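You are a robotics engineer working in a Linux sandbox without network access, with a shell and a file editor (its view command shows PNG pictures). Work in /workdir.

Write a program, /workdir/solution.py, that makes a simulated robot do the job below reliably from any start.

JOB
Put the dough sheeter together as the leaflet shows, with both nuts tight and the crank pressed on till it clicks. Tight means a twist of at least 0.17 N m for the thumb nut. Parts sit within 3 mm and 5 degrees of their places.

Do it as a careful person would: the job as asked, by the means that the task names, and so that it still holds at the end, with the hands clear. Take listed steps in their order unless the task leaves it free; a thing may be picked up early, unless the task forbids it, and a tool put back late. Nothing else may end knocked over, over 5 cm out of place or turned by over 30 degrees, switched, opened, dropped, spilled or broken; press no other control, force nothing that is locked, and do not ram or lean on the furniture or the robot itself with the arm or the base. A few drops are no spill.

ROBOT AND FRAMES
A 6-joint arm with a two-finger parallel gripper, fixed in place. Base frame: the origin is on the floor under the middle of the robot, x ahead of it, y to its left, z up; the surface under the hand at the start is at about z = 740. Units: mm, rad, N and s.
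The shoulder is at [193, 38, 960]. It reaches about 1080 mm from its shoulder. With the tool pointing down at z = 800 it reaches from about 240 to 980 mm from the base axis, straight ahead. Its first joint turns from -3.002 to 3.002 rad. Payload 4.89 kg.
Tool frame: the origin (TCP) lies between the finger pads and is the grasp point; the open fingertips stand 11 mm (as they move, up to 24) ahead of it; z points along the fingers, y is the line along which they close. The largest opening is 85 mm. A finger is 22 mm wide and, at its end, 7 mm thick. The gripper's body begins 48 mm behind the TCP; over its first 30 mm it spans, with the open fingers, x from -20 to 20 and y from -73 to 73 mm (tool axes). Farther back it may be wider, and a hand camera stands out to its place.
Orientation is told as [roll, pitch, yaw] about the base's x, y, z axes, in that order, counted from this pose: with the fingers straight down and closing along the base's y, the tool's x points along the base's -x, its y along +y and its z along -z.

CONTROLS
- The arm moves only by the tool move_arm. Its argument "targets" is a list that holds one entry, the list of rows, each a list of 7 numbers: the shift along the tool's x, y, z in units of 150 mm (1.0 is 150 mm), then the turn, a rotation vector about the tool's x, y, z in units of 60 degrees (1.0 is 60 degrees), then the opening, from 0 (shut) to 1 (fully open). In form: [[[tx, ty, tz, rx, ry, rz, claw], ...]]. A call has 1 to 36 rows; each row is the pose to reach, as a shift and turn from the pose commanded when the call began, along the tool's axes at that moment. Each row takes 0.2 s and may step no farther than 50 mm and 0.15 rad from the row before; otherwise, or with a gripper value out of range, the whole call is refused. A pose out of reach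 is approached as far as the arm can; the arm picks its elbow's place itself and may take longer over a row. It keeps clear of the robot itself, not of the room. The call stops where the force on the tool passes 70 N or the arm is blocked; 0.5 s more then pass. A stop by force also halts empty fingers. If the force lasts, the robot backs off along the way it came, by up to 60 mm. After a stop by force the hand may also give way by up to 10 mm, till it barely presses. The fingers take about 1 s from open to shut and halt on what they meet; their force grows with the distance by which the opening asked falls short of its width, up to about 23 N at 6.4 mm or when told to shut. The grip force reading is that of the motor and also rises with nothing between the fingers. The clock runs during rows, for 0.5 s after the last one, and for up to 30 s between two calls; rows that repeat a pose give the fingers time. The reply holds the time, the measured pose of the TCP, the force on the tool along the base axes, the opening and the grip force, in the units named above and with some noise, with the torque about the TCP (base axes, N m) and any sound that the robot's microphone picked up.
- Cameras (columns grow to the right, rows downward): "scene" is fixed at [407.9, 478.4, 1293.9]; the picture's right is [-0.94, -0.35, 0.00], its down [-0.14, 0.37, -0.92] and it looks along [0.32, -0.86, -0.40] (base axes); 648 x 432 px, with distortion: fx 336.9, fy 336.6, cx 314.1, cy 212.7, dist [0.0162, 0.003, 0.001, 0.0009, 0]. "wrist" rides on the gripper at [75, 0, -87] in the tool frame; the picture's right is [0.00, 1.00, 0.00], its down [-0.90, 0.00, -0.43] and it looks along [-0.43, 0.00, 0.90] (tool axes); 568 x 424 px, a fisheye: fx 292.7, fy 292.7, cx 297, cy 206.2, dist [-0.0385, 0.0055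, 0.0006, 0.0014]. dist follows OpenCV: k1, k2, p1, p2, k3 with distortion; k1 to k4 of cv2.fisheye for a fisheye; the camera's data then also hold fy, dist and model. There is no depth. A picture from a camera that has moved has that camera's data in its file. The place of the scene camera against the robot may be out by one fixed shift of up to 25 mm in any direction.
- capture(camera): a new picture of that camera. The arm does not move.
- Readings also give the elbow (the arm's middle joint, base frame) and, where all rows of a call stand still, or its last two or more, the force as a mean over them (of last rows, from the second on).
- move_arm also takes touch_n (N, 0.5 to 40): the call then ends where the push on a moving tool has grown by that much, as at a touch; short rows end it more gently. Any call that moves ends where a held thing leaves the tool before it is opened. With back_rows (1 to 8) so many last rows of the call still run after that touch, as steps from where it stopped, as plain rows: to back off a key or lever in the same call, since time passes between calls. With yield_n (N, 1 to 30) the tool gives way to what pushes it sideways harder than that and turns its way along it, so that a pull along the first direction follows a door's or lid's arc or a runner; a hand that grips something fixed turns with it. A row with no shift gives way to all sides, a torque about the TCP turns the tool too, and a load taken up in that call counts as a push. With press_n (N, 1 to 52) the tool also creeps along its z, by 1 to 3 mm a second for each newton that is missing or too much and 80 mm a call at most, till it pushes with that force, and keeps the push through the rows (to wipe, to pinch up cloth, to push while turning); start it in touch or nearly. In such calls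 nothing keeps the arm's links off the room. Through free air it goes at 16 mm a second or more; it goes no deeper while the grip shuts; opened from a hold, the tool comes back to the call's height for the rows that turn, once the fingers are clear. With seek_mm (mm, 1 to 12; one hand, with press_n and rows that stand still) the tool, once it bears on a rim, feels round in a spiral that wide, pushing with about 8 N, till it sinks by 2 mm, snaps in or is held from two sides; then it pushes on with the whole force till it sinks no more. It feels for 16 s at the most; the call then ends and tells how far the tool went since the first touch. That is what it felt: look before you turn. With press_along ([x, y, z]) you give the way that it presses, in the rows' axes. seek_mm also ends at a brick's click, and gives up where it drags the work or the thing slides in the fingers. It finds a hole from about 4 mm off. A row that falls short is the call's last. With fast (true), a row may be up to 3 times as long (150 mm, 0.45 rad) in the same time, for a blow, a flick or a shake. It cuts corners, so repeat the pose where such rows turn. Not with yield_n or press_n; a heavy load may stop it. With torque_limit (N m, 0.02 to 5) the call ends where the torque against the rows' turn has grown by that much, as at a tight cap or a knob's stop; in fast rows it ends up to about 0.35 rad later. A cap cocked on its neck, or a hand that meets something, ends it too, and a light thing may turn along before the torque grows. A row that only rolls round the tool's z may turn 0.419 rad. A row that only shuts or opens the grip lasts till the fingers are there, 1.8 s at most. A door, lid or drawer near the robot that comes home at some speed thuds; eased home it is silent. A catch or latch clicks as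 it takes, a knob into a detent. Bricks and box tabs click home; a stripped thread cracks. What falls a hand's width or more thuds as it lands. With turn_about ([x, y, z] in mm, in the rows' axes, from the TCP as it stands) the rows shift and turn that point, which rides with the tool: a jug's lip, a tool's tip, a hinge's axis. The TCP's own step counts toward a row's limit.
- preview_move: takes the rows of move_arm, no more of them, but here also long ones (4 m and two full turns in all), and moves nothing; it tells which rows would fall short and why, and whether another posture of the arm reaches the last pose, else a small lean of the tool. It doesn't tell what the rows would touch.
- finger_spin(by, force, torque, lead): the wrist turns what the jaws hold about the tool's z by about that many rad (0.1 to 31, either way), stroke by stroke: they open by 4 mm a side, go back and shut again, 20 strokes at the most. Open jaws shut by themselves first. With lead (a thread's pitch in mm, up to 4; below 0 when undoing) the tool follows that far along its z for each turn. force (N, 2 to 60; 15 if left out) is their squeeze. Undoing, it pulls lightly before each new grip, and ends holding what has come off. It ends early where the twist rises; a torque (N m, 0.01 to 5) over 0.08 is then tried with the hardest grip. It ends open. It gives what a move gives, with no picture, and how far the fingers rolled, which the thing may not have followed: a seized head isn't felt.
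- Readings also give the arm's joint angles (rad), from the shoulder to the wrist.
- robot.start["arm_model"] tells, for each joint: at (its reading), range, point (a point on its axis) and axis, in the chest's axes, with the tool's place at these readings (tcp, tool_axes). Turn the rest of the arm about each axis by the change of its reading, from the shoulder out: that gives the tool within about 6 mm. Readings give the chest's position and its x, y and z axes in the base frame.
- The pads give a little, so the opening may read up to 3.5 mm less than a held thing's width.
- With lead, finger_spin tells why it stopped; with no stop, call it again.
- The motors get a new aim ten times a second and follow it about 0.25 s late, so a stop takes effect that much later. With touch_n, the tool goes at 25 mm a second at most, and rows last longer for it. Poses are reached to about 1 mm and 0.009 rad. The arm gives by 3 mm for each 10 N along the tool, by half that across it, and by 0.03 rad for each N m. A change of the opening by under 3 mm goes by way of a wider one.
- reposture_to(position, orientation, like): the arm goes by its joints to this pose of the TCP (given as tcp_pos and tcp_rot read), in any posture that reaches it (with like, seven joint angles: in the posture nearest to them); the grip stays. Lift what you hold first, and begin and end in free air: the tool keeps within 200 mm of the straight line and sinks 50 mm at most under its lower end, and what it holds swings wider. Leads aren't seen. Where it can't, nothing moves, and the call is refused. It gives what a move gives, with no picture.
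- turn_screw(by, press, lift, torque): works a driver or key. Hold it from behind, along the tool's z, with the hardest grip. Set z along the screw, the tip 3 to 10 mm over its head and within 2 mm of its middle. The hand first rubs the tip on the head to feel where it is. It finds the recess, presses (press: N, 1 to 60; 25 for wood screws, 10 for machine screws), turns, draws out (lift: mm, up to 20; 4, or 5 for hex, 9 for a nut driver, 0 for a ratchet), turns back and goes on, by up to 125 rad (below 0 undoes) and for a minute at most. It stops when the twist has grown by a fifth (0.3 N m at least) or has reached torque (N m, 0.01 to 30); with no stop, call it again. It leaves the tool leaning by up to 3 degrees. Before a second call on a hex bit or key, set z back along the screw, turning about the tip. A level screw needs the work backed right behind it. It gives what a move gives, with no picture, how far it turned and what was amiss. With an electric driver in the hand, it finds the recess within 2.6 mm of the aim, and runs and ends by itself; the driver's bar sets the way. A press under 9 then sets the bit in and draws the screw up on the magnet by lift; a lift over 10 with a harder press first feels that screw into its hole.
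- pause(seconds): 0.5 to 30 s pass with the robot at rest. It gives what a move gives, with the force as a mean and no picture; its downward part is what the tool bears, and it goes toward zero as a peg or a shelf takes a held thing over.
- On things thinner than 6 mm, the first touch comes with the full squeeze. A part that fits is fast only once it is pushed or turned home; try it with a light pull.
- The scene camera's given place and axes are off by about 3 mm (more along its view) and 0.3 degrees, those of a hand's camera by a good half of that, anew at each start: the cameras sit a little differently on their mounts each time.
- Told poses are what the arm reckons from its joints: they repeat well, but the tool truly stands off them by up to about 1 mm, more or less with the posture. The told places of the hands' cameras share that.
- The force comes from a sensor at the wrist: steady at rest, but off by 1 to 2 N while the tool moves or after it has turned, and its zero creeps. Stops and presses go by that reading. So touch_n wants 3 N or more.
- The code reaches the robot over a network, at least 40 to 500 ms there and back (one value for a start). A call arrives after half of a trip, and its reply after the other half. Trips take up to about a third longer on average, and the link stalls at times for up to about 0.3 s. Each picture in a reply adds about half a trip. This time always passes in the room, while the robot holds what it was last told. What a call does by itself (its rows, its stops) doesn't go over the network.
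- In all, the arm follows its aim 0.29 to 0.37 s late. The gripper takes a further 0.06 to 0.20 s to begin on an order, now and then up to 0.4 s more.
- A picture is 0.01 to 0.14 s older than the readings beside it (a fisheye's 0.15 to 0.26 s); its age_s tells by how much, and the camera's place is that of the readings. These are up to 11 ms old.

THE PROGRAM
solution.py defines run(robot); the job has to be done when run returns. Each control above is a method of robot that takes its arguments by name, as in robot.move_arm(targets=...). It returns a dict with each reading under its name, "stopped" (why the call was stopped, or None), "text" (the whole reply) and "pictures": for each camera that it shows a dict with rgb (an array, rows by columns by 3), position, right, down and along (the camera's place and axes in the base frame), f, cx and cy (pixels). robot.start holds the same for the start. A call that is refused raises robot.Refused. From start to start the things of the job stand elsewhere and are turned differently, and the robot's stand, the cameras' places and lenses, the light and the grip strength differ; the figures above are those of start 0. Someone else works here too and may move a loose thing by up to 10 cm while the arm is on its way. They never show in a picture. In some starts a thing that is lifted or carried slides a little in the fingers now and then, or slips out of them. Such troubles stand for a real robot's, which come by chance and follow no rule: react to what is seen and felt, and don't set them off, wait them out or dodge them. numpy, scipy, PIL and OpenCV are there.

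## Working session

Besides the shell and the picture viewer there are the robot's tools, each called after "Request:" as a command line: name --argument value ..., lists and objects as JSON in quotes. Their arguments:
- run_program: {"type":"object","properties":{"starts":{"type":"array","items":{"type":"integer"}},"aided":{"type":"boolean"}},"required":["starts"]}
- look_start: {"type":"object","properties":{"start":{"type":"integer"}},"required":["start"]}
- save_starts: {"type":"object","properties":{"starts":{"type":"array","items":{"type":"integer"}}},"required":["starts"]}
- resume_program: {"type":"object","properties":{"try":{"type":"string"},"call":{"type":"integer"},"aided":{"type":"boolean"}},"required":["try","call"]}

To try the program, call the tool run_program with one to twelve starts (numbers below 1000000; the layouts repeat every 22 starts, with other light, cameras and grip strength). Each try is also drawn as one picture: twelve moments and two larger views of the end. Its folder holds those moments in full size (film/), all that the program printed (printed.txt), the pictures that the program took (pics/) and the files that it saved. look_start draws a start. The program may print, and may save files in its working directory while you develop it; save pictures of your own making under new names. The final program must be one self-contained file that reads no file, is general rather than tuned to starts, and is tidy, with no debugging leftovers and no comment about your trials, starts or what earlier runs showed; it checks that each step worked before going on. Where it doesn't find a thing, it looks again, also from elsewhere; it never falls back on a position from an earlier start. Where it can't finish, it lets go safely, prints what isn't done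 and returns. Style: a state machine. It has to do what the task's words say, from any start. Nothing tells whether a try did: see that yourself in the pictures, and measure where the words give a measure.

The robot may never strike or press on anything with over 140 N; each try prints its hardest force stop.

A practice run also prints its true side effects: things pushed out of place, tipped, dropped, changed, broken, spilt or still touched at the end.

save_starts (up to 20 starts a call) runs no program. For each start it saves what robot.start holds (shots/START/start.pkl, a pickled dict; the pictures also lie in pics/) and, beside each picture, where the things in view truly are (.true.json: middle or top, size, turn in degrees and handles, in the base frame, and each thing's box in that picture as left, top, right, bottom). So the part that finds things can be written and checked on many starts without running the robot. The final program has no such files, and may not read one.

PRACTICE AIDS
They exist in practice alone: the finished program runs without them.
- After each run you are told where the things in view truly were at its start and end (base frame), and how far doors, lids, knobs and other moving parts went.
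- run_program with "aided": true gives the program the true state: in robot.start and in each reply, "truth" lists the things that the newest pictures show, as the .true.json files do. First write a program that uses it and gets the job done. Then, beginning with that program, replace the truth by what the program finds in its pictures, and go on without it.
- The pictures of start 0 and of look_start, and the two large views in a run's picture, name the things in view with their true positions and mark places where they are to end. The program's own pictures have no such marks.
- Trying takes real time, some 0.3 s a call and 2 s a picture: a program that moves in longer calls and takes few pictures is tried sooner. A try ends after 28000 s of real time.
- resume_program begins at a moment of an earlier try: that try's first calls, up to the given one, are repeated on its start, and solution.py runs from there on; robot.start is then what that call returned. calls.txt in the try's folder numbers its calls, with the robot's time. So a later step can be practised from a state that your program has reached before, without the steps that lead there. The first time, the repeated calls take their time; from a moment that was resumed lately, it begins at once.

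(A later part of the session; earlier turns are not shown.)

View /workdir/v/sheet_scene0.png

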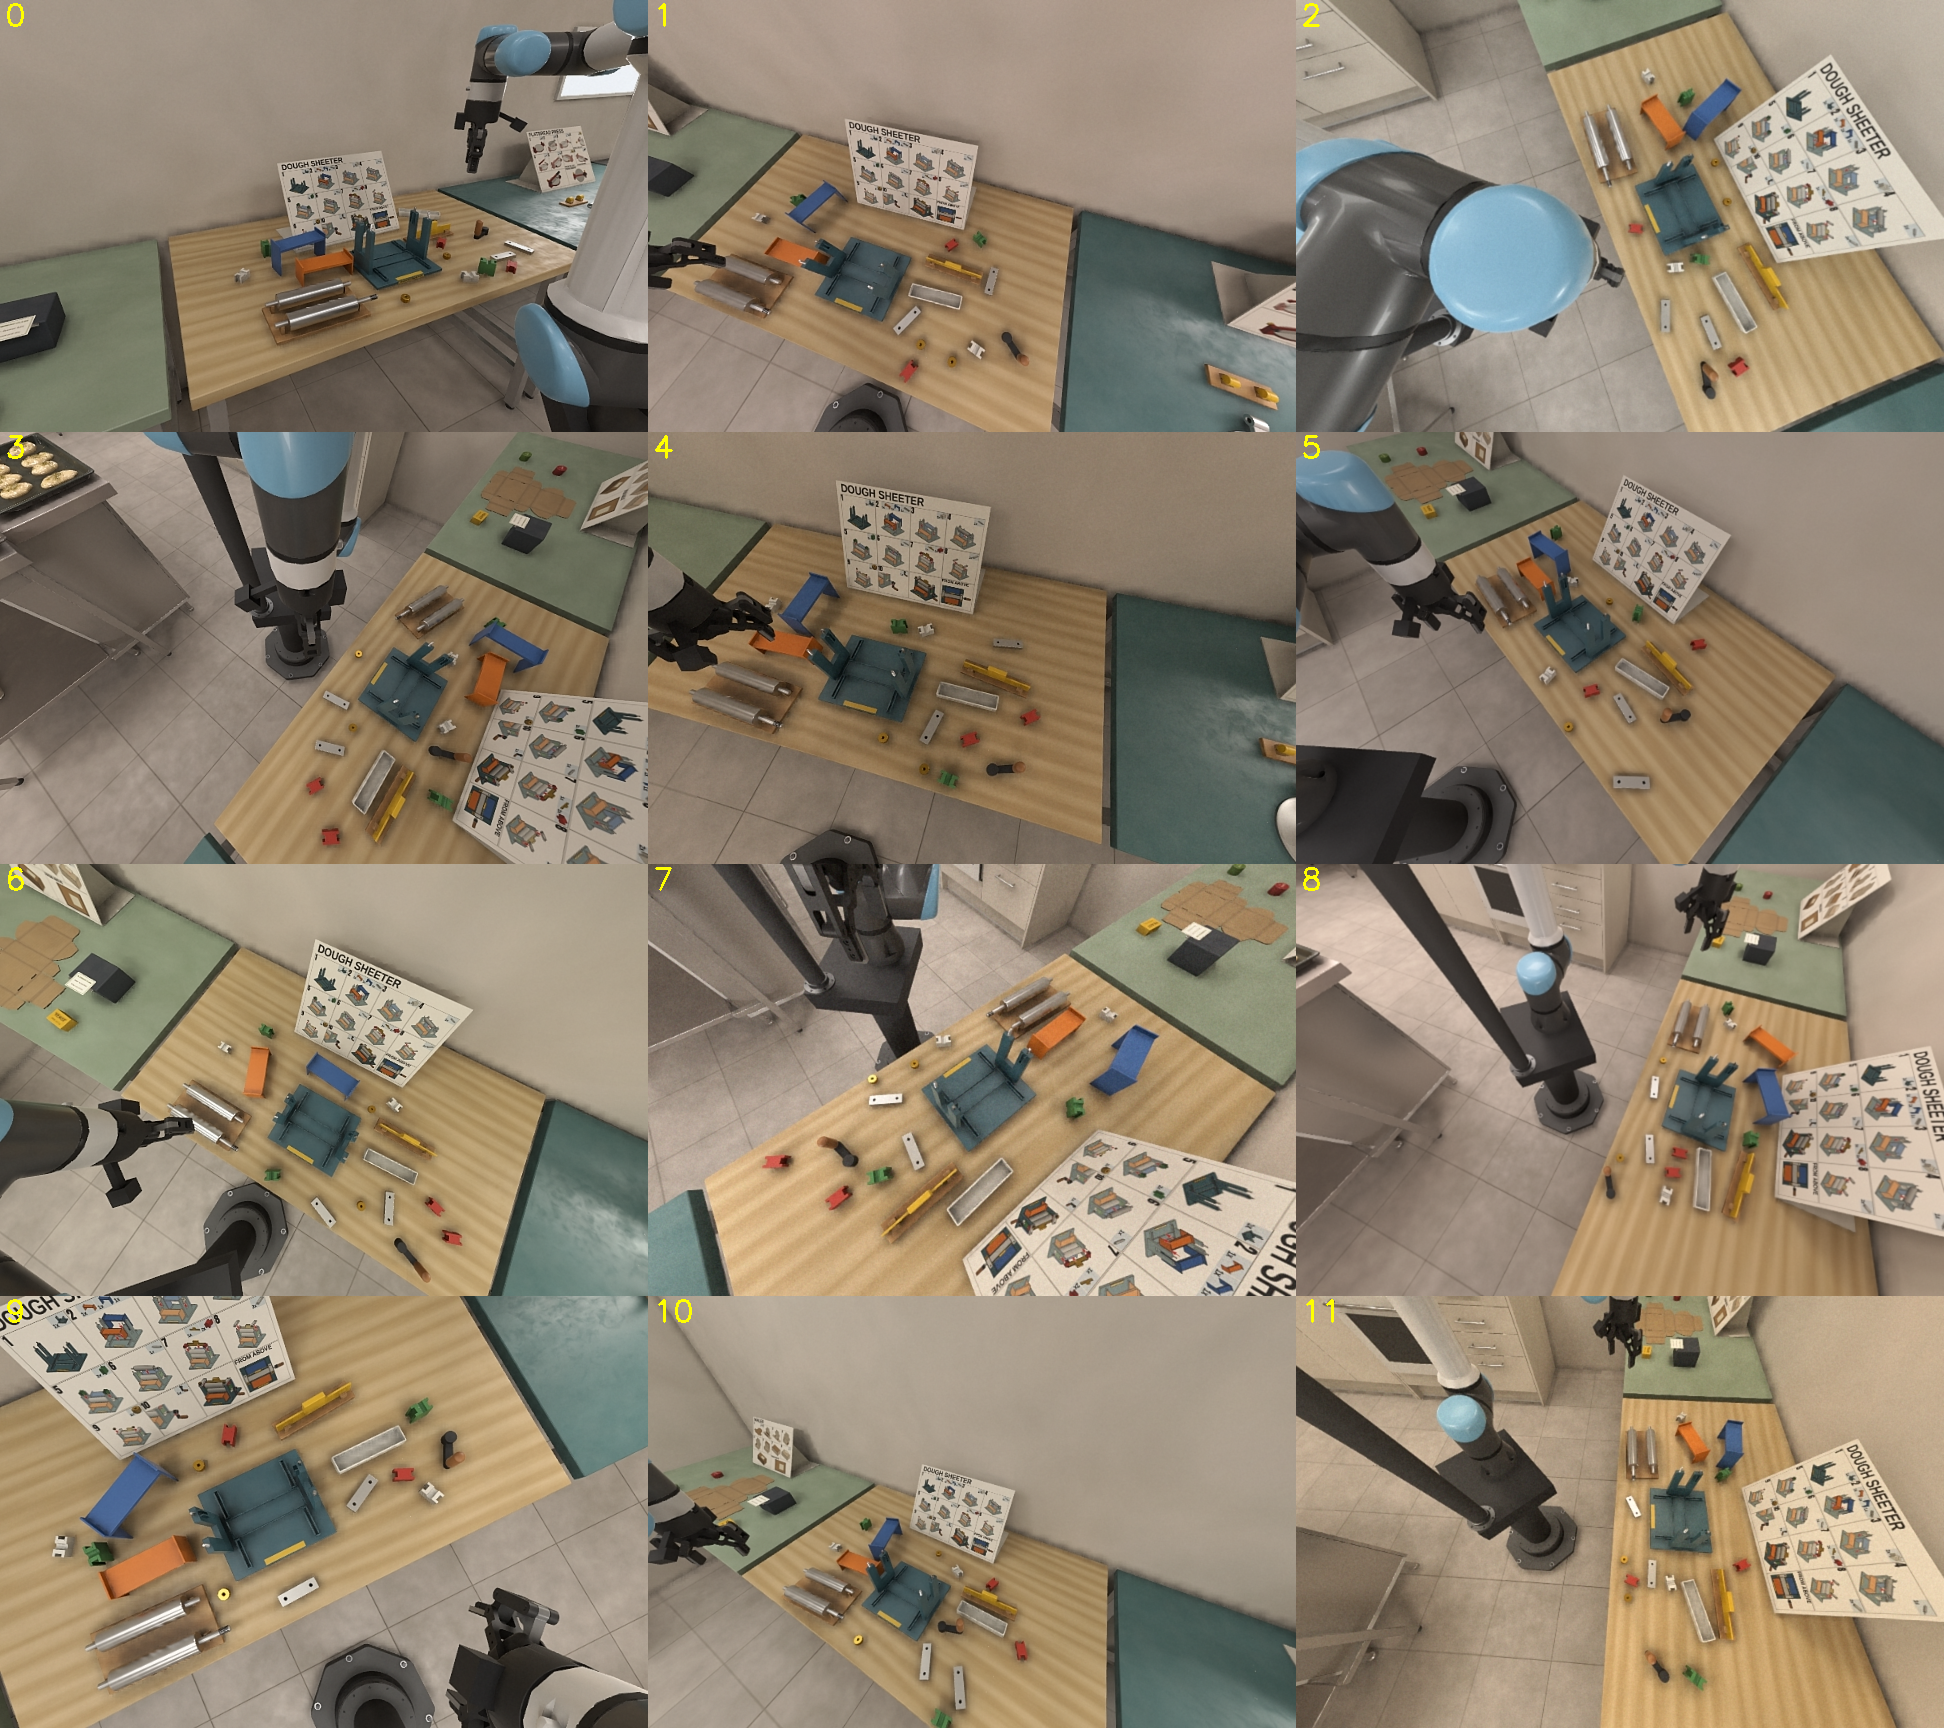

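View /workdir/v/sheet_scene1.png

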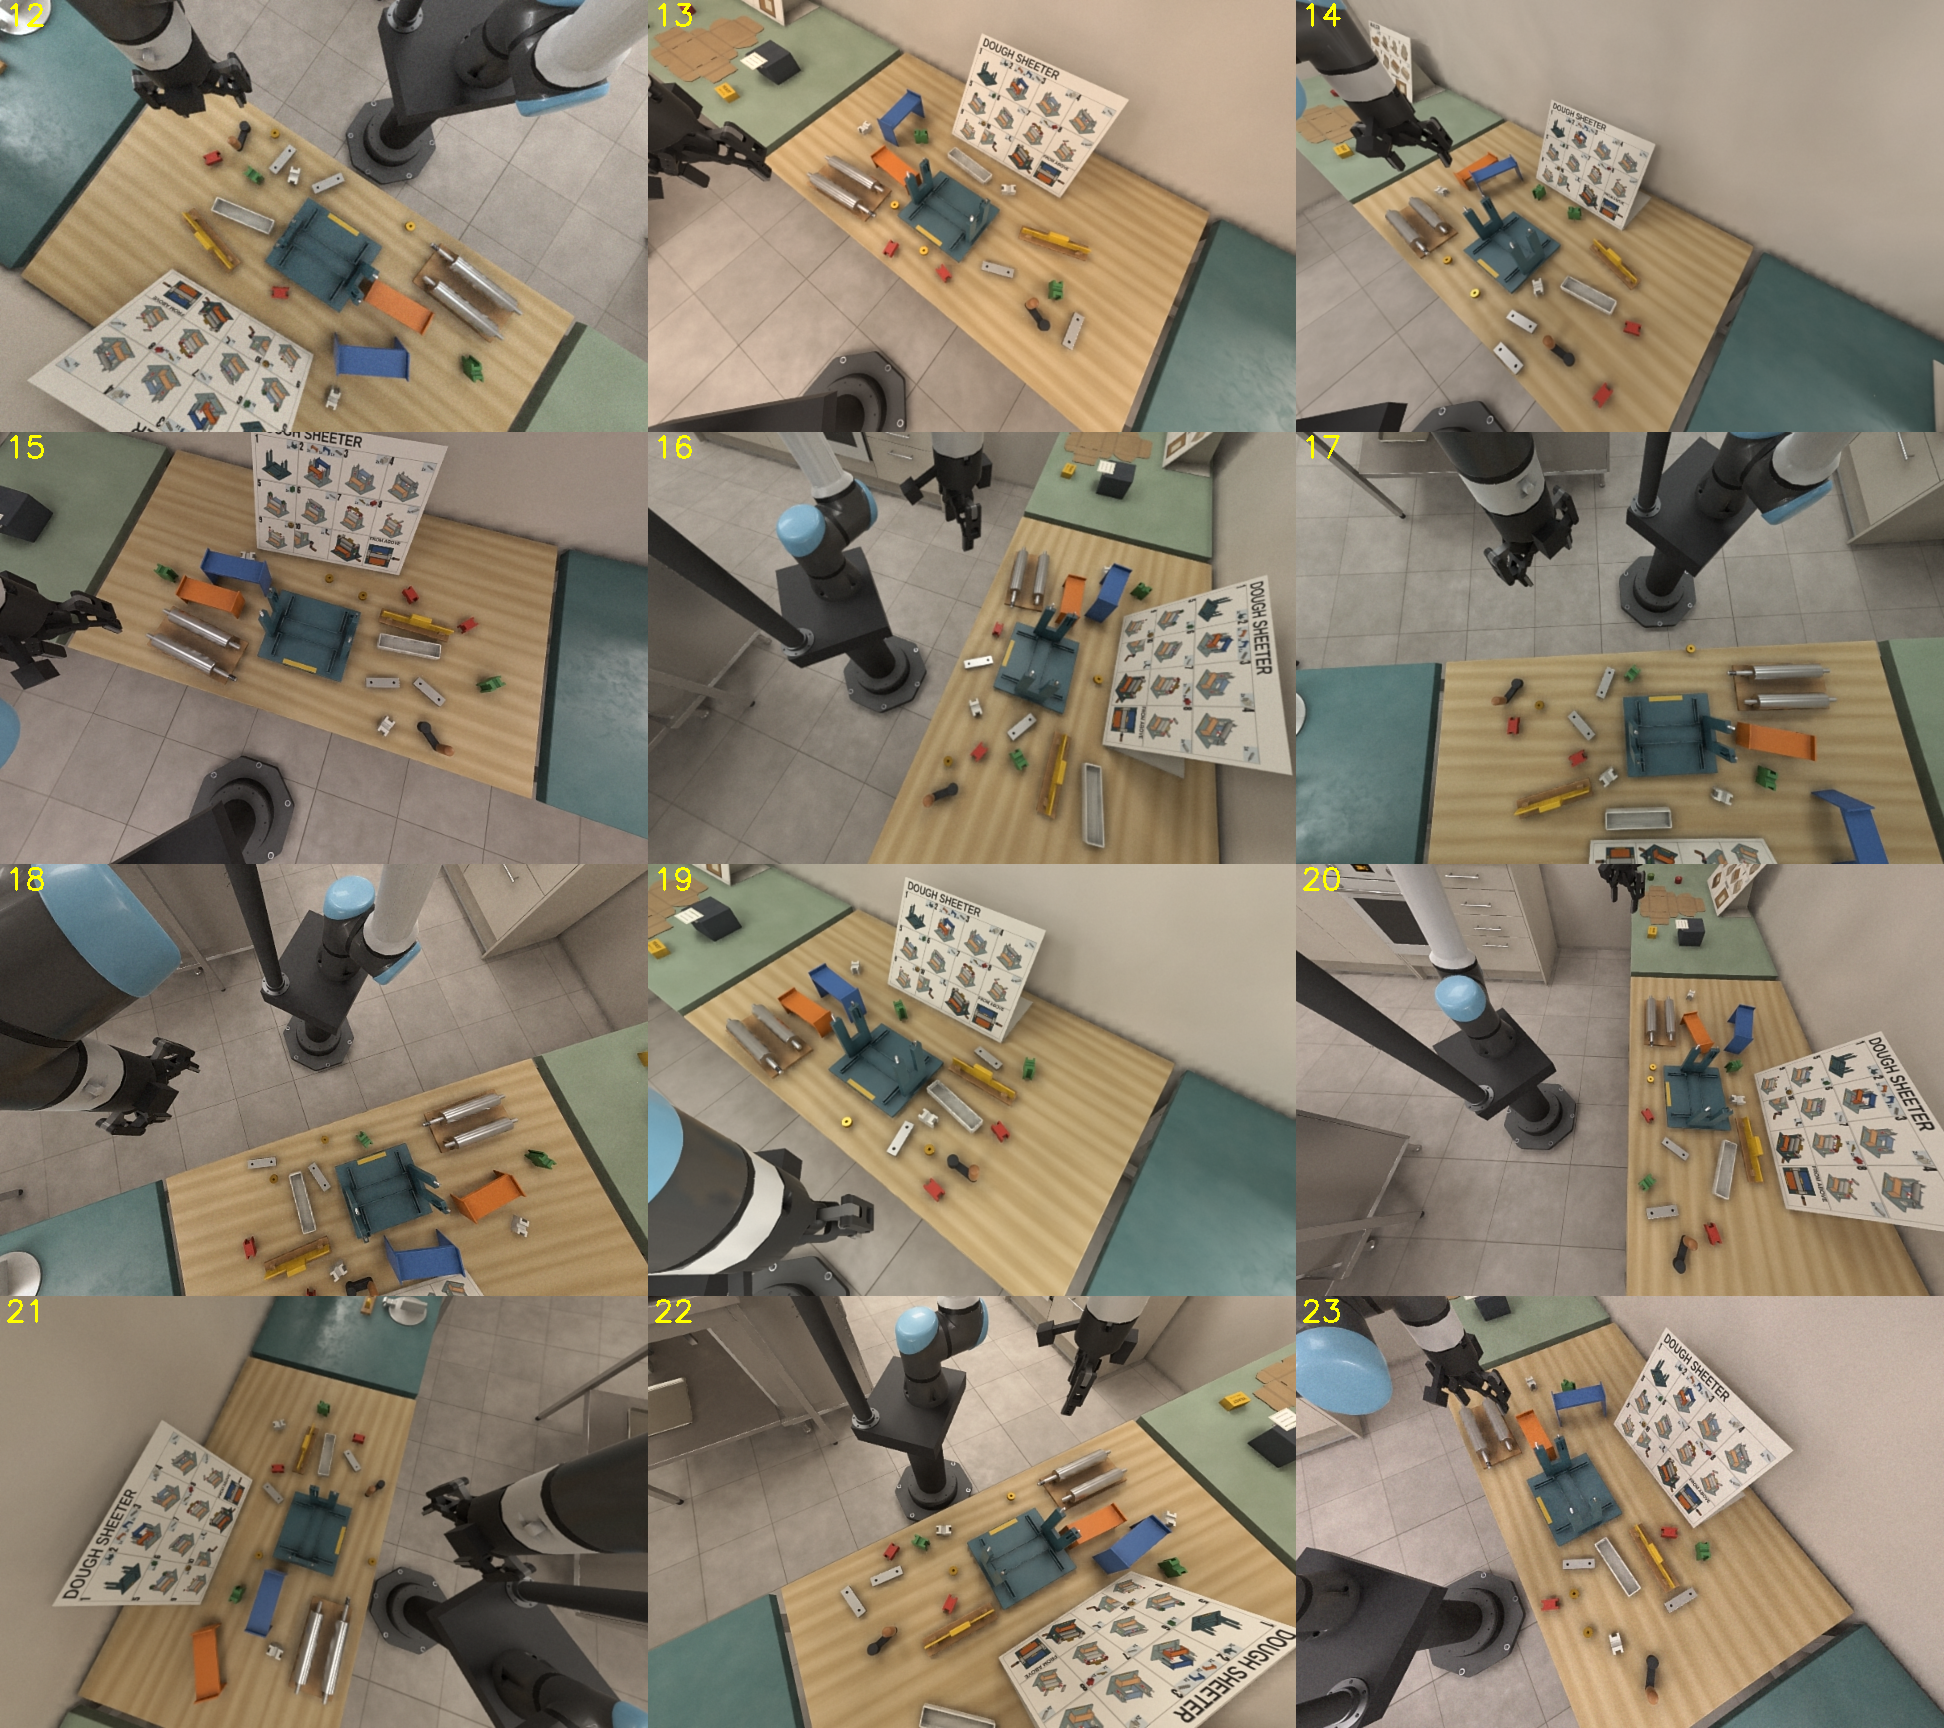

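```bash
cd /workdir; cat > dev/lay.py <<'E'
import json,numpy as np,cv2
ims=[]
for s in range(24):
    T={}
    for c in ['scene','wrist']:
        for t in json.load(open(f'shots/{s}/pics/000_{c}.true.json'))['things']:
            T[(t['name'],tuple(t['centre']))]=t
    im=np.full((480,480,3),255,np.uint8)
    P=lambda p:(int(100+p[0]*.35),int(80-p[1]*.35))
    cv2.circle(im,P((0,0)),5,0,-1)
    cv2.circle(im,P((0,0)),int(980*.35),(200,200,200),1)
    col={'feed table':(255,0,0),'take-off table':(0,128,255),'flour pan':(128,128,128),'bed block':(200,200,0),'gap block':(0,180,0),'top block':(0,0,255),'plain roller':(60,60,60),'drive roller':(0,0,0),'finger guard':(0,200,220),'cap bar':(200,0,200),'thumb nut':(0,100,150)}
    for t in T.values():
        sz=t['size']; 
        if 'roller' in t['name']: sz=[sz[2],40]
        a=np.radians(t['yaw']);R=np.array([[np.cos(a),-np.sin(a)],[np.sin(a),np.cos(a)]])
        pts=[P(np.array(t['centre'][:2])+R@np.array([i*sz[0]/2,j*sz[1]/2])) for i,j in[(1,1),(1,-1),(-1,-1),(-1,1)]]
        cv2.polylines(im,[np.array(pts)],True,col.get(t['name'],(0,0,0)),2)
    cv2.putText(im,str(s),(5,25),0,1,0,2)
    ims.append(im)
    print(s,len(T),sorted(set((t['name'],tuple(t['size']),t['tilt'],tuple(t['foot_top_z'])) for t in T.values())) if s in(0,) else hash(str(sorted(set((t['name'],tuple(t['size']),t['tilt'],tuple(t['foot_top_z'])) for t in T.values())))), max(np.hypot(*t['centre'][:2]) for t in T.values()),min(np.hypot(*t['centre'][:2]) for t in T.values()), [(t['name'][:4],t['yaw']) for t in T.values() if 'roller' in t['name'] or 'table' in t['name'] or 'guard' in t['name']])
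cv2.imwrite('v/lay.png',np.vstack([np.hstack(ims[i:i+6]) for i in range(0,24,6)]))
E
python3 dev/lay.py
```

```text
0 16 [('bed block', (24.0, 42.0, 22.0), 0, (740.0, 762.0)), ('cap bar', (24.0, 84.0, 12.0), 0, (740.0, 752.0)), ('drive roller', (40.0, 40.0, 266.0), 90, (754.0, 794.0)), ('feed table', (156.0, 58.0, 98.0), 0, (740.0, 838.0)), ('finger guard', (184.0, 12.0, 52.0), 0, (750.0, 802.0)), ('flour pan', (160.0, 38.0, 22.0), 0, (740.0, 762.0)), ('gap block', (24.0, 42.0, 43.0), 0, (740.0, 783.0)), ('plain roller', (40.0, 40.0, 232.0), 90, (754.0, 794.0)), ('take-off table', (156.0, 58.0, 64.0), 0, (740.0, 804.0)), ('thumb nut', (24.0, 24.0, 16.0), 0, (740.0, 756.0)), ('top block', (24.0, 42.0, 21.0), 0, (740.0, 761.0))] 955.8164049648866 512.5826762581818 [('feed', -127.0), ('take', -137.0), ('plai', -44.0), ('driv', -34.0), ('fing', -136.0)]
1 16 -1712278357926311144 935.7777513918569 528.3190324037172 [('feed', 121.0), ('take', -135.0), ('plai', -43.0), ('driv', -33.0), ('fing', -135.0)]
2 16 -1712278357926311144 978.6490688699397 619.9685475893111 [('feed', 159.0), ('take', -125.0), ('plai', -47.0), ('driv', -37.0), ('fing', -131.0)]
3 16 -1712278357926311144 881.1197421463214 443.08125665615785 [('feed', -48.0), ('take', 51.0), ('plai', -62.0), ('driv', -52.0), ('fing', -137.0)]
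4 16 -1712278357926311144 1011.3060862073362 566.7680301499018 [('feed', -47.0), ('take', -133.0), ('plai', -47.0), ('driv', -37.0), ('fing', -143.0)]
5 16 -1712278357926311144 1100.8128814653287 589.9237238830118 [('feed', -131.0), ('take', 43.0), ('plai', -48.0), ('driv', -38.0), ('fing', -140.0)]
6 16 -1712278357926311144 902.5209138851021 487.08315511830216 [('feed', -141.0), ('take', -21.0), ('plai', -44.0), ('driv', -34.0), ('fing', -135.0)]
7 16 -1712278357926311144 851.1556849366631 429.97906925802795 [('feed', -120.0), ('take', -134.0), ('plai', -47.0), ('driv', -37.0), ('fing', -134.0)]
8 16 -1712278357926311144 882.1247077369503 502.29174789160135 [('feed', -116.0), ('take', -77.0), ('plai', -42.0), ('driv', -32.0), ('fing', -143.0)]
9 16 -1712278357926311144 968.8188685198074 591.8690733599789 [('feed', 73.0), ('take', -134.0), ('plai', -46.0), ('driv', -35.0), ('fing', -130.0)]
10 16 -1712278357926311144 996.4281208396319 587.4504234401402 [('feed', -26.0), ('take', 52.0), ('plai', -38.0), ('driv', -28.0), ('fing', -133.0)]
11 16 -1712278357926311144 938.9531404708118 560.8003209699509 [('feed', 36.0), ('take', 68.0), ('plai', -40.0), ('driv', -29.0), ('fing', -135.0)]
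12 16 -1712278357926311144 961.0671152422186 498.62310415783986 [('feed', -105.0), ('take', -131.0), ('plai', -48.0), ('driv', -38.0), ('fing', -150.0)]
13 16 -1712278357926311144 999.5278885553919 588.102882155835 [('feed', 140.0), ('take', -139.0), ('plai', -38.0), ('driv', -28.0), ('fing', -118.0)]
14 16 -1712278357926311144 929.1097889915917 482.1037232795449 [('feed', 119.0), ('take', -45.0), ('plai', -45.0), ('driv', -35.0), ('fing', -146.0)]
15 16 -1712278357926311144 1004.3555147456502 580.9793455881198 [('feed', -131.0), ('take', -135.0), ('plai', -52.0), ('driv', -42.0), ('fing', -135.0)]
16 16 -1712278357926311144 1044.538654143541 551.3918751668363 [('feed', 36.0), ('take', -131.0), ('plai', -35.0), ('driv', -25.0), ('fing', -135.0)]
17 16 -1712278357926311144 973.0801611378171 497.30875721225743 [('feed', -41.0), ('take', 32.0), ('plai', -44.0), ('driv', -34.0), ('fing', -122.0)]
18 16 -1712278357926311144 1026.3454584105684 608.737217524935 [('feed', 34.0), ('take', -126.0), ('plai', -41.0), ('driv', -31.0), ('fing', -132.0)]
19 16 -1712278357926311144 1060.4527335058362 592.5622330186088 [('feed', -141.0), ('take', 45.0), ('plai', -48.0), ('driv', -38.0), ('fing', -133.0)]
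20 16 -1712278357926311144 965.3393185818135 617.5475690179665 [('feed', -151.0), ('take', -119.0), ('plai', -44.0), ('driv', -34.0), ('fing', -136.0)]
21 16 -1712278357926311144 1036.3869933572112 479.42674101472477 [('feed', -133.0), ('take', 75.0), ('plai', -42.0), ('driv', -32.0), ('fing', -135.0)]
22 16 -1712278357926311144 955.8164049648866 512.5826762581818 [('feed', -127.0), ('take', -137.0), ('plai', -44.0), ('driv', -34.0), ('fing', -136.0)]
23 16 -1712278357926311144 936.2440921041905 528.3190324037172 [('feed', 121.0), ('take', -135.0), ('plai', -43.0), ('driv', -33.0), ('fing', -135.0)]
```

View /workdir/v/lay.png

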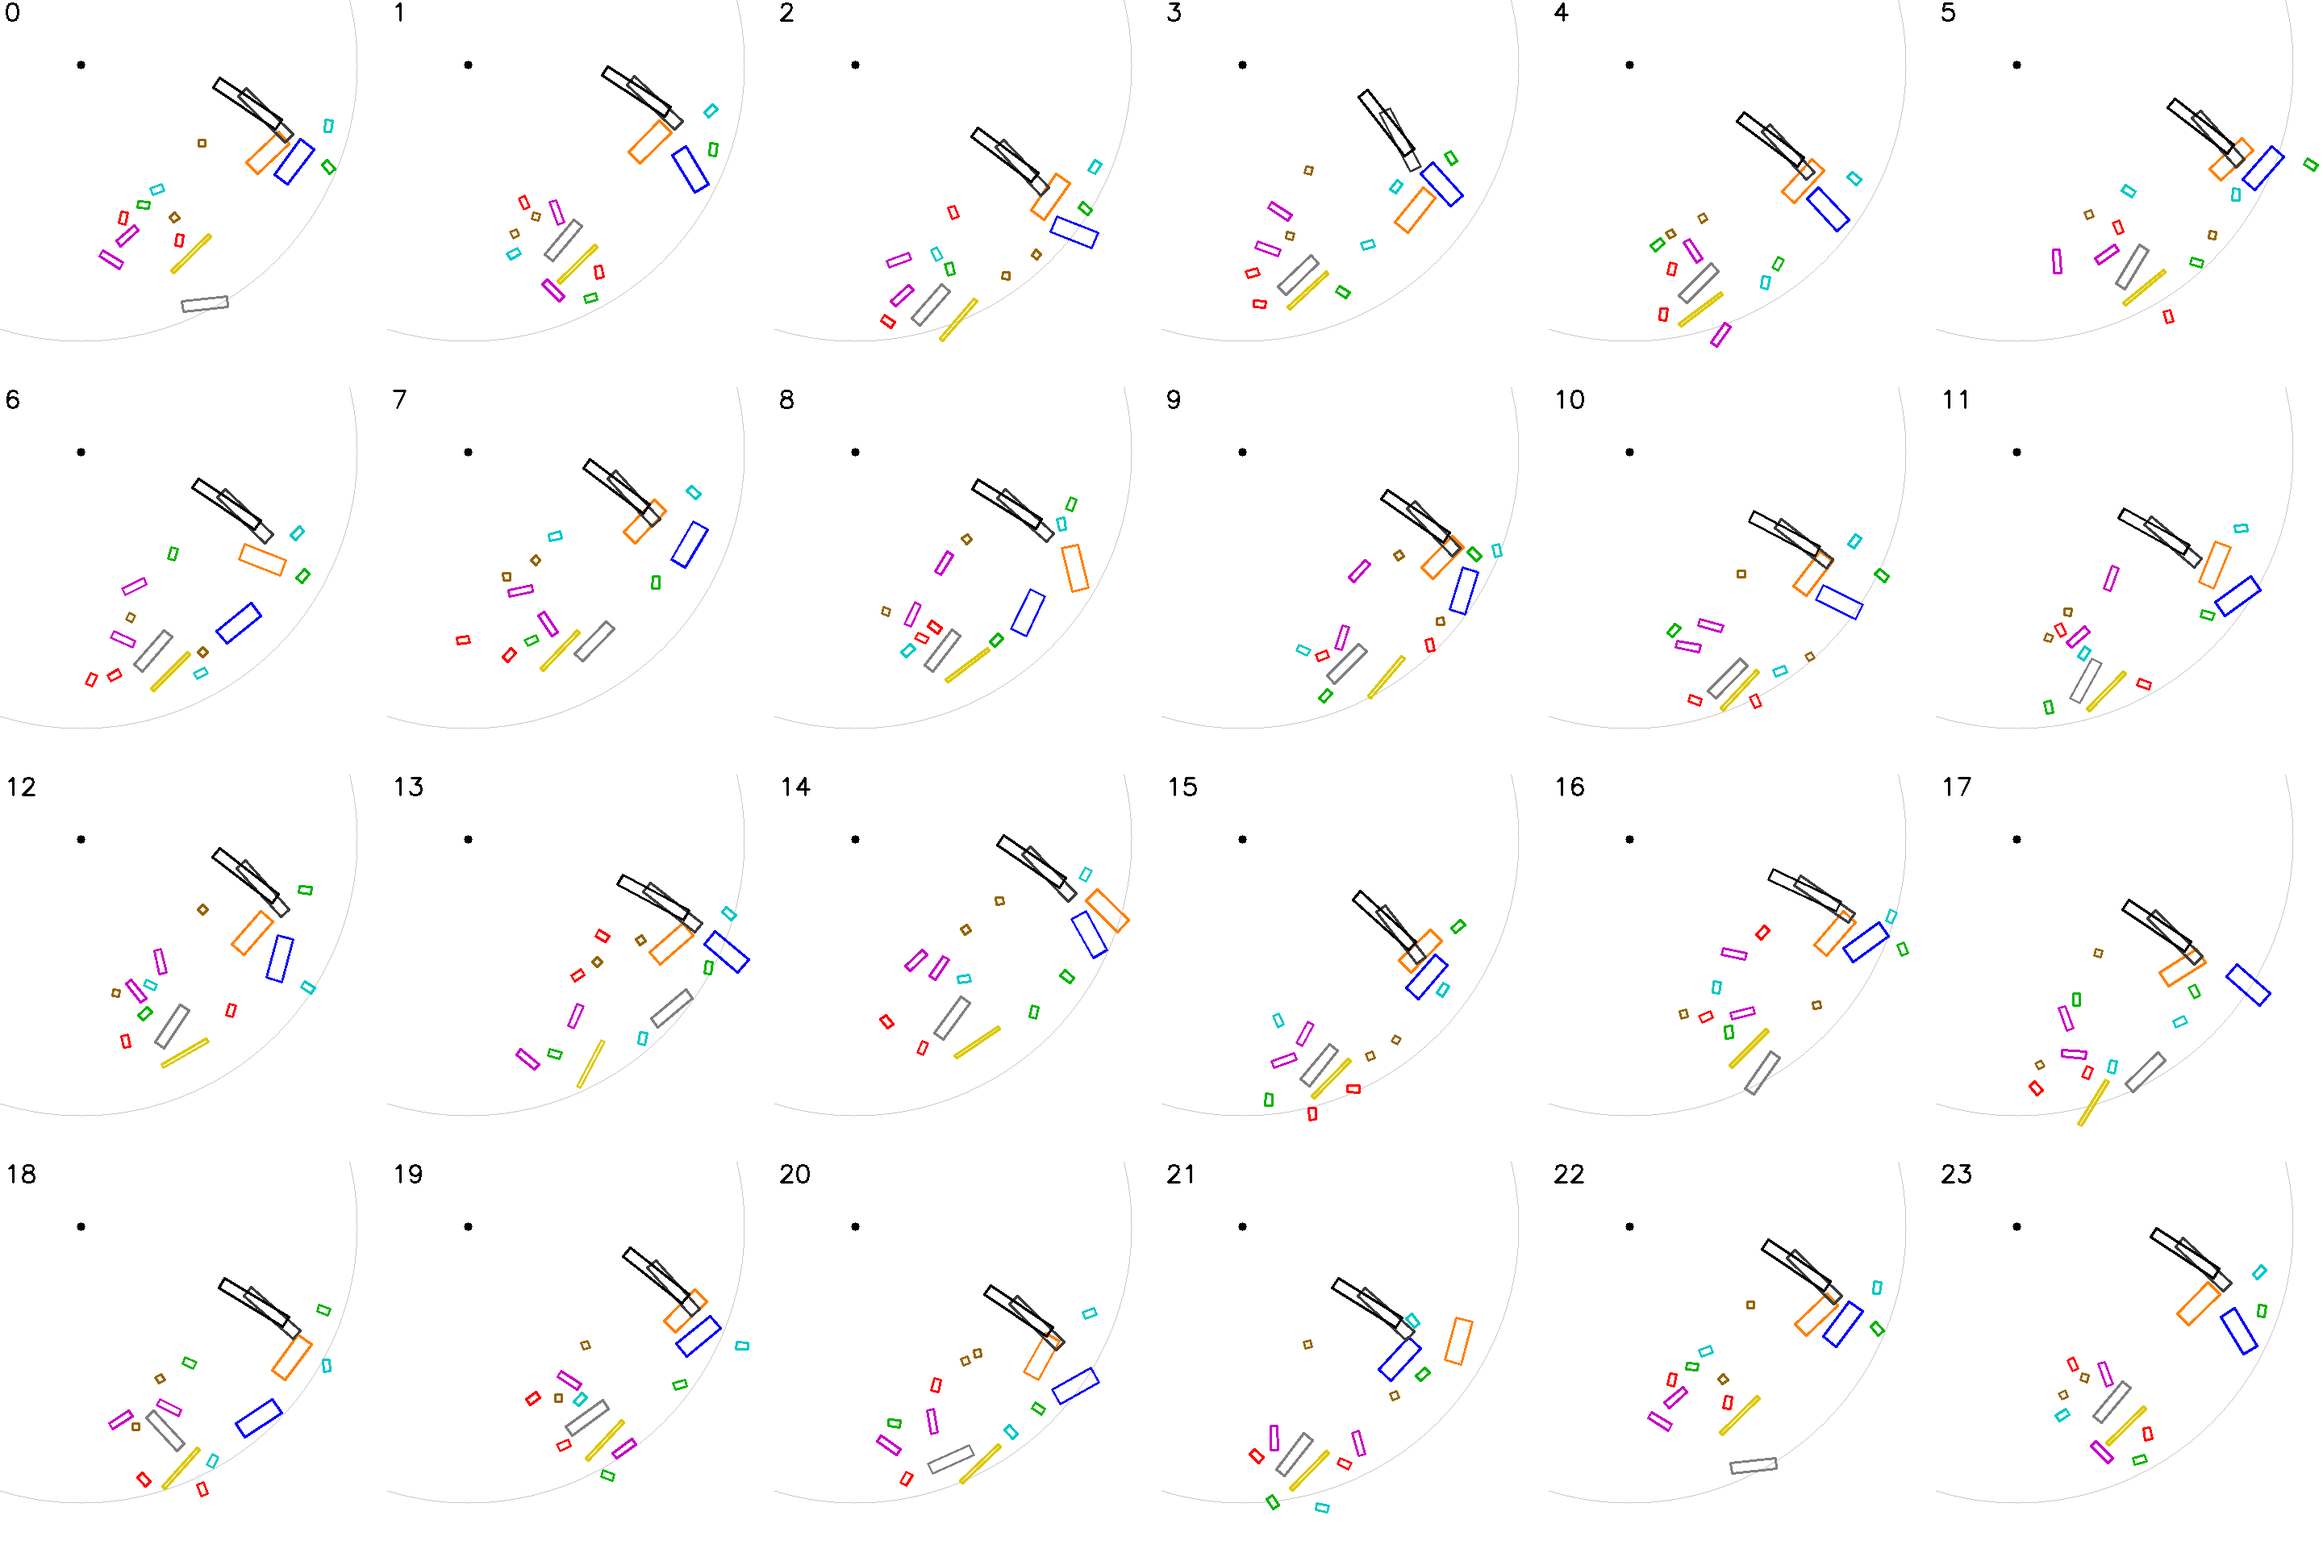

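```bash
cd /workdir; cat > dev/lib0.py <<'E'
import numpy as np, cv2, pickle, os, sys, time
from scipy.spatial.transform import Rotation as Rot
R0=np.diag([-1.,1,-1])
def rotm(rpy): return Rot.from_euler('xyz',rpy).as_matrix()@R0
def Rz(a): return Rot.from_euler('z',a).as_matrix()
def Ry(a): return Rot.from_euler('y',a).as_matrix()
def Rx(a): return Rot.from_euler('x',a).as_matrix()
CAM=np.array([75.,0,-87]); ALONG=np.array([-.43,0,.9028])
def proj(pic,P):
    P=np.atleast_2d(P)-pic['position']; M=np.array([pic['right'],pic['down'],pic['along']]); c=P@M.T
    if pic['model']=='fisheye':
        r=np.hypot(c[:,0],c[:,1]); th=np.arctan2(r,c[:,2]); k=pic['dist']; t2=th*th
        d=th*(1+t2*(k[0]+t2*(k[1]+t2*(k[2]+t2*k[3]))))/np.maximum(r,1e-9)
        return np.c_[pic['f']*c[:,0]*d+pic['cx'],pic['fy']*c[:,1]*d+pic['cy']]
    K=np.array([[pic['f'],0,pic['cx']],[0,pic['fy'],pic['cy']],[0,0,1]])
    return cv2.projectPoints(c,np.zeros(3),np.zeros(3),K,np.array(pic['dist'],float))[0][:,0]
def ray(pic,uv):
    uv=np.atleast_2d(np.array(uv,float)); K=np.array([[pic['f'],0,pic['cx']],[0,pic['fy'],pic['cy']],[0,0,1]])
    f=cv2.fisheye.undistortPoints if pic['model']=='fisheye' else cv2.undistortPoints
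    x=f(uv[:,None],K,np.array(pic['dist'],float))[:,0]
    d=np.c_[x,np.ones(len(x))]@np.array([pic['right'],pic['down'],pic['along']])
    return d/np.linalg.norm(d,axis=1)[:,None]
def onplane(pic,uv,z):
    d=ray(pic,uv); p=np.array(pic['position']); return p+d*((z-p[2])/d[:,2])[:,None]
class Arm:
    def __init__(s,robot):
        s.r=robot; s.last=robot.start; s.sync(); s.g=robot.start['gripper_width']/85; s.g=min(s.g,1); s.n=0
    def sync(s):
        s.p=np.array(s.last['tcp_pos'],float); s.R=rotm(s.last['tcp_rot'])
    def go(s,p=None,R=None,g=None,step=45,astep=.14,hold=0,**kw):
        p=s.p if p is None else np.array(p,float); R=s.R if R is None else R
        if g is not None: s.g=g
        while True:
            d=s.R.T@(p-s.p); w=Rot.from_matrix(s.R.T@R).as_rotvec()
            n=int(max(1,np.ceil(np.linalg.norm(d)/step),np.ceil(np.linalg.norm(w)/astep)))
            m=min(n,36-hold)
            rows=[list(d*i/n/150)+list(w*i/n/(np.pi/3))+[s.g] for i in range(1,m+1)]
            rows+=[rows[-1]]*hold
            s.last=s.r.move_arm(targets=[[[float(x) for x in r] for r in rows]],**kw)
            if s.last['stopped'] or 'press_n' in kw or 'yield_n' in kw:
                s.sync(); return s.last
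            s.p=s.p+s.R@d*m/n; s.R=s.R@Rot.from_rotvec(w*m/n).as_matrix()
            if m==n: return s.last
    def look(s,target,dist,yaw,tilt=0,name=None,**kw):
        R=Rz(yaw)@Ry(-tilt)@R0
        p=np.array(target)-R@(CAM+ALONG*dist)
        r=s.go(p,R,**kw)
        if r['stopped']: print('STOP',r['stopped'])
        return s.snap(name)
    def snap(s,name=None,cam='wrist'):
        r=s.r.capture(camera=cam); pic=r['pictures'][cam]
        pic=dict(pic); pic['tcp_pos']=s.last['tcp_pos']; pic['tcp_rot']=s.last['tcp_rot']; pic['reply']={k:v for k,v in r.items() if k!='pictures'}; pic['last']={k:v for k,v in s.last.items() if k!='pictures'}
        pickle.dump(pic,open(f'snap_{s.n:03d}_{name}.pkl','wb')); s.n+=1
        return pic
E
python3 - <<'E'
import sys; sys.path.insert(0,'dev')
from lib0 import *
d=pickle.load(open('shots/0/start.pkl','rb')); w=d['pictures']['wrist']; s=d['pictures']['scene']
print(onplane(w,[(284,142),(379,237),(305,308),(206,225)],748))
d2=pickle.load(open('shots/22/start.pkl','rb')); s2=d2['pictures']['scene']
print(onplane(s2,[(1137-648,1574-1296),(996-648,1650-1296)],740))
print(onplane(s,[(293,250),(400,228)],740))
E
```

```text
[[ 344.0646995  -453.34969419  748.        ]
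 [ 506.2102402  -292.88167439  748.        ]
 [ 673.56942379 -418.02818506  748.        ]
 [ 483.00139037 -588.57755184  748.        ]]
[[ 811.04556634 -401.91542574  740.        ]
 [ 497.6016012  -689.01834642  740.        ]]
[[ 806.84175796 -404.62550702  740.        ]
 [ 498.13125403 -693.61087723  740.        ]]
```

```bash
cd /workdir; cat dev/lib0.py > solution.py; cat >> solution.py <<'E'
def run(robot):
    print(os.getcwd(), os.listdir('.'), os.path.exists('/workdir/dev'))
    a=Arm(robot)
    print(robot.start.get('truth'))
    yaw=np.radians(-47); u=Rz(yaw)[:,0]; v=Rz(yaw)[:,1]; z=np.array([0,0,1.])
    F=np.array([500,-440,760.])
    a.go(a.p,Rz(yaw)@R0)
    print(a.last['text']); print(a.last.keys(), a.last['pictures'].keys())
    p=a.look(F,380,yaw,np.radians(-20),'frame')
    print(p['reply'])
    L=np.array([653,-547,740.])+u*55+z*140
    a.look(L,330,yaw,np.radians(20),'leaf')
    for k in(-120,0,120):
        a.look(L+v*k+z*50+u*18,220,yaw,np.radians(25),'leaf')
    for k in(120,0,-120):
        a.look(L+v*k-z*50-u*18,260,yaw,np.radians(8),'leaf')
    print(a.last['text'])
E
```

```text
(no output)
```

Request:
run_program --starts '[0]' --aided true

```text
start 0: the program ran to its end; ended at 17 s after 17 calls; force stops 0; side effects: none; picture: runs/004_start0/film.png
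truly, at the start (base frame, mm): feed table middle [756.0, -345.0, 789.0], turned -127.0 degrees; take-off table middle [663.0, -314.0, 772.0], turned -137.0 degrees; flour pan middle [441.0, -848.0, 751.0], turned -174.0 degrees; bed block middle [878.0, -218.0, 751.0], turned -4.0 degrees; bed block middle [271.0, -442.0, 751.0], turned 109.0 degrees; gap block middle [878.0, -363.0, 761.0], turned 41.0 degrees; gap block middle [223.0, -497.0, 761.0], turned -96.0 degrees; top block middle [350.0, -623.0, 750.0], turned 172.0 degrees; top block middle [152.0, -543.0, 750.0], turned -11.0 degrees; plain roller middle [656.0, -180.0, 774.0], turned -44.0 degrees; drive roller middle [592.0, -138.0, 774.0], turned -34.0 degrees; finger guard middle [391.0, -669.0, 776.0], turned -136.0 degrees; cap bar middle [166.0, -607.0, 746.0], turned 131.0 degrees; cap bar middle [109.0, -691.0, 746.0], turned 59.0 degrees; thumb nut middle [430.0, -279.0, 748.0], turned -2.0 degrees; thumb nut middle [332.0, -542.0, 748.0], turned -139.0 degrees
truly, at the end (base frame, mm): feed table middle [756.0, -345.0, 789.0], turned -127.0 degrees; take-off table middle [663.0, -314.0, 772.0], turned -137.0 degrees; flour pan middle [441.0, -848.0, 751.0], turned -174.0 degrees; bed block middle [878.0, -218.0, 751.0], turned -4.0 degrees; bed block middle [271.0, -442.0, 751.0], turned 109.0 degrees; gap block middle [878.0, -363.0, 761.0], turned 41.0 degrees; gap block middle [223.0, -497.0, 761.0], turned -96.0 degrees; top block middle [350.0, -623.0, 750.0], turned 172.0 degrees; top block middle [152.0, -543.0, 750.0], turned -11.0 degrees; plain roller middle [656.0, -180.0, 774.0], turned -44.0 degrees; drive roller middle [592.0, -138.0, 774.0], turned -34.0 degrees; finger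 guard middle [391.0, -669.0, 776.0], turned -136.0 degrees; cap bar middle [166.0, -607.0, 746.0], turned 131.0 degrees; cap bar middle [109.0, -691.0, 746.0], turned 59.0 degrees; thumb nut middle [430.0, -279.0, 748.0], turned -2.0 degrees; thumb nut middle [332.0, -542.0, 748.0], turned -139.0 degrees
.0, 772.0], 'size': [156.0, 58.0, 64.0], 'yaw': -137.0, 'tilt': 0, 'foot_top_z': [740.0, 804.0]}, {'name': 'flour pan', 'centre': [441.0, -848.0, 751.0], 'size': [160.0, 38.0, 22.0], 'yaw': -174.0, 'tilt': 0, 'foot_top_z': [740.0, 762.0]}, {'name': 'bed block', 'centre': [878.0, -218.0, 751.0], 'size': [24.0, 42.0, 22.0], 'yaw': -4.0, 'tilt': 0, 'foot_top_z': [740.0, 762.0]}, {'name': 'bed block', 'centre': [271.0, -442.0, 751.0], 'size': [24.0, 42.0, 22.0], 'yaw': 109.0, 'tilt': 0, 'foot_top_z': [740.0, 762.0]}, {'name': 'gap block', 'centre': [878.0, -363.0, 761.0], 'size': [24.0, 42.0, 43.0], 'yaw': 41.0, 'tilt': 0, 'foot_top_z': [740.0, 783.0]}, {'name': 'gap block', 'centre': [223.0, -497.0, 761.0], 'size': [24.0, 42.0, 43.0], 'yaw': -96.0, 'tilt': 0, 'foot_top_z': [740.0, 783.0]}, {'name': 'top block', 'centre': [350.0, -623.0, 750.0], 'size': [24.0, 42.0, 21.0], 'yaw': 172.0, 'tilt': 0, 'foot_top_z': [740.0, 761.0]}, {'name': 'top block', 'centre': [152.0, -543.0, 750.0], 'size': [24.0, 42.0, 21.0], 'yaw': -11.0, 'tilt': 0, 'foot_top_z': [740.0, 761.0]}, {'name': 'plain roller', 'centre': [656.0, -180.0, 774.0], 'size': [40.0, 40.0, 232.0], 'yaw': -44.0, 'tilt': 90, 'foot_top_z': [754.0, 794.0]}, {'name': 'drive roller', 'centre': [592.0, -138.0, 774.0], 'size': [40.0, 40.0, 266.0], 'yaw': -34.0, 'tilt': 90, 'foot_top_z': [754.0, 794.0]}, {'name': 'finger guard', 'centre': [391.0, -669.0, 776.0], 'size': [184.0, 12.0, 52.0], 'yaw': -136.0, 'tilt': 0, 'foot_top_z':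 [750.0, 802.0]}, {'name': 'cap bar', 'centre': [166.0, -607.0, 746.0], 'size': [24.0, 84.0, 12.0], 'yaw': 131.0, 'tilt': 0, 'foot_top_z': [740.0, 752.0]}, {'name': 'cap bar', 'centre': [109.0, -691.0, 746.0], 'size': [24.0, 84.0, 12.0], 'yaw': 59.0, 'tilt': 0, 'foot_top_z': [740.0, 752.0]}, {'name': 'thumb nut', 'centre': [430.0, -279.0, 748.0], 'size': [24.0, 24.0, 16.0], 'yaw': -2.0, 'tilt': 0, 'foot_top_z': [740.0, 756.0]}, {'name': 'thumb nut', 'centre': [332.0, -542.0, 748.0], 'size': [24.0, 24.0, 16.0], 'yaw': -139.0, 'tilt': 0, 'foot_top_z': [740.0, 756.0]}]}
t: 16.6
tcp_pos: [551.9, -613.6, 971.1]
tcp_rot: [0.002, -0.138, -0.818]
wrist_force: [-2.1, 1.0, 0.1]
moment: [-0.07, -0.33, -0.08]
gripper_width: 85.0
grasp_force: 0.0
joint angles: [-1.077, 0.665, 0.0, 1.155, 1.955, 1.532, -0.257]
elbow: [190.0, -228.0, 1295.0]
joints allow a turn about the tool's z of: [3.316, -2.793]
chest position: [-0.2, -0.1, 960.4]
chest axes: [[1.0, -0.0001, 0.0], [0.0001, 1.0, 0.0], [0.0, 0.0, 1.0]]
```

```bash
cd /workdir; ls -R runs/004_start0; cut -c1-900 runs/004_start0/printed.txt; cat runs/004_start0/calls.txt | cut -c1-200; df -h .
```

```text
runs/004_start0:
calls.txt
film
film.png
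pics
printed.txt
snap_000_frame.pkl
snap_001_leaf.pkl
snap_002_leaf.pkl
snap_003_leaf.pkl
snap_004_leaf.pkl
snap_005_leaf.pkl
snap_006_leaf.pkl
snap_007_leaf.pkl
solution.py

runs/004_start0/film:
00_0s.png
01_0s.png
02_6s.png
03_6s.png
04_6s.png
05_11s.png
06_11s.png
07_17s.png
08_17s.png
09_17s.png
10_17s.png
11_17s.png

runs/004_start0/pics:
000_scene.json
000_scene.png
000_wrist.json
000_wrist.png
003_wrist.json
003_wrist.png
006_wrist.json
006_wrist.png
008_wrist.json
008_wrist.png
010_wrist.json
010_wrist.png
013_wrist.json
013_wrist.png
015_wrist.json
015_wrist.png
017_wrist.json
017_wrist.png
020_wrist.json
020_wrist.png
/workdir/runs/004_start0 ['.link', 'solution.py', 'printed.txt', 'pics'] True
[{'name': 'feed table', 'centre': [756.0, -345.0, 789.0], 'size': [156.0, 58.0, 98.0], 'yaw': -127.0, 'tilt': 0, 'foot_top_z': [740.0, 838.0]}, {'name': 'take-off table', 'centre': [663.0, -314.0, 772.0], 'size': [156.0, 58.0, 64.0], 'yaw': -137.0, 'tilt': 0, 'foot_top_z': [740.0, 804.0]}, {'name': 'flour pan', 'centre': [441.0, -848.0, 751.0], 'size': [160.0, 38.0, 22.0], 'yaw': -174.0, 'tilt': 0, 'foot_top_z': [740.0, 762.0]}, {'name': 'bed block', 'centre': [878.0, -218.0, 751.0], 'size': [24.0, 42.0, 22.0], 'yaw': -4.0, 'tilt': 0, 'foot_top_z': [740.0, 762.0]}, {'name': 'bed block', 'centre': [271.0, -442.0, 751.0], 'size': [24.0, 42.0, 22.0], 'yaw': 109.0, 'tilt': 0, 'foot_top_z': [740.0, 762.0]}, {'name': 'gap block', 'centre': [878.0, -363.0, 761.0], 'size': [24.0, 42.0, 43.0], 'yaw': 41.0, 'tilt': 0, 'foot_top_z': [740.0, 783.0]}, {'name': 'gap block', 'centre': [223.0, -497.0, 7
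t: 1.9
tcp_pos: [323.9, -435.2, 1078.2]
tcp_rot: [-0.002, 0.0, -0.822]
wrist_force: [-2.0, 1.5, 0.1]
moment: [-0.13, -0.39, -0.11]
gripper_width: 85.0
grasp_force: 0.1
joint angles: [-1.292, 0.01, 0.0, 1.728, 1.738, 1.573, -0.471]
elbow: [68.0, -2.0, 1384.9]
joints allow a turn about the tool's z of: [3.491, -2.443]
chest position: [-0.2, -0.0, 960.4]
chest axes: [[1.0, 0.0, 0.0], [0.0, 1.0, 0.0], [0.0, 0.0, 1.0]]
dict_keys(['stopped', 'text', 't', 'tcp_pos', 'tcp_rot', 'wrist_force', 'moment', 'gripper_width', 'grasp_force', 'joint angles', 'elbow', "joints allow a turn about the tool's z of", 'chest position', 'chest axes', 'truth', 'pictures']) dict_keys([])
{'stopped': None, 'text': 'taken', 'taken': '', 'truth': [{'name': 'feed table', 'centre': [756.0, -345.0, 789.0], 'size': [156.0, 58.0, 98.0], 'yaw': -127.0, 'tilt': 0, 'foot_top_z': [740.0, 838.0]}, {'name': 'take-off table', 'centre': [663.0, -314.0, 772.0], 'size': [156.0, 58.0, 64.0], 'yaw': -137.0, 'tilt': 0, 'foot_top_z': [740.0, 804.0]}, {'name': 'flour pan', 'centre': [441.0, -848.0, 751.0], 'size': [160.0, 38.0, 22.0], 'yaw': -174.0, 'tilt': 0, 'foot_top_z': [740.0, 762.0]}, {'name': 'bed block', 'centre': [878.0, -218.0, 751.0], 'size': [24.0, 42.0, 22.0], 'yaw': -4.0, 'tilt': 0, 'foot_top_z': [740.0, 762.0]}, {'name': 'bed block', 'centre': [271.0, -442.0, 751.0], 'size': [24.0, 42.0, 22.0], 'yaw': 109.0, 'tilt': 0, 'foot_top_z': [740.0, 762.0]}, {'name': 'gap block', 'centre': [878.0, -363.0, 761.0], 'size': [24.0, 42.0, 43.0], 'yaw': 41.0, 'tilt': 0, 'foot_top_z': [740.0, 7
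t: 16.6
tcp_pos: [551.9, -613.6, 971.1]
tcp_rot: [0.002, -0.138, -0.818]
wrist_force: [-2.1, 1.0, 0.1]
moment: [-0.07, -0.33, -0.08]
gripper_width: 85.0
grasp_force: 0.0
joint angles: [-1.077, 0.665, 0.0, 1.155, 1.955, 1.532, -0.257]
elbow: [190.0, -228.0, 1295.0]
joints allow a turn about the tool's z of: [3.316, -2.793]
chest position: [-0.2, -0.1, 960.4]
chest axes: [[1.0, -0.0001, 0.0], [0.0001, 1.0, 0.0], [0.0, 0.0, 1.0]]
1 1.9 s move_arm
2 3.9 s move_arm
3 4.0 s capture
4 5.9 s move_arm
5 6.1 s capture
6 7.7 s move_arm
7 7.8 s capture
8 9.3 s move_arm
9 9.4 s capture
10 10.9 s move_arm
11 11.1 s capture
12 12.5 s move_arm
13 12.7 s capture
14 15.0 s move_arm
15 15.1 s capture
16 16.6 s move_arm
17 16.7 s capture
Filesystem      Size  Used Avail Use% Mounted on
/dev/vda        252G  1.4G   80G   2% /
```

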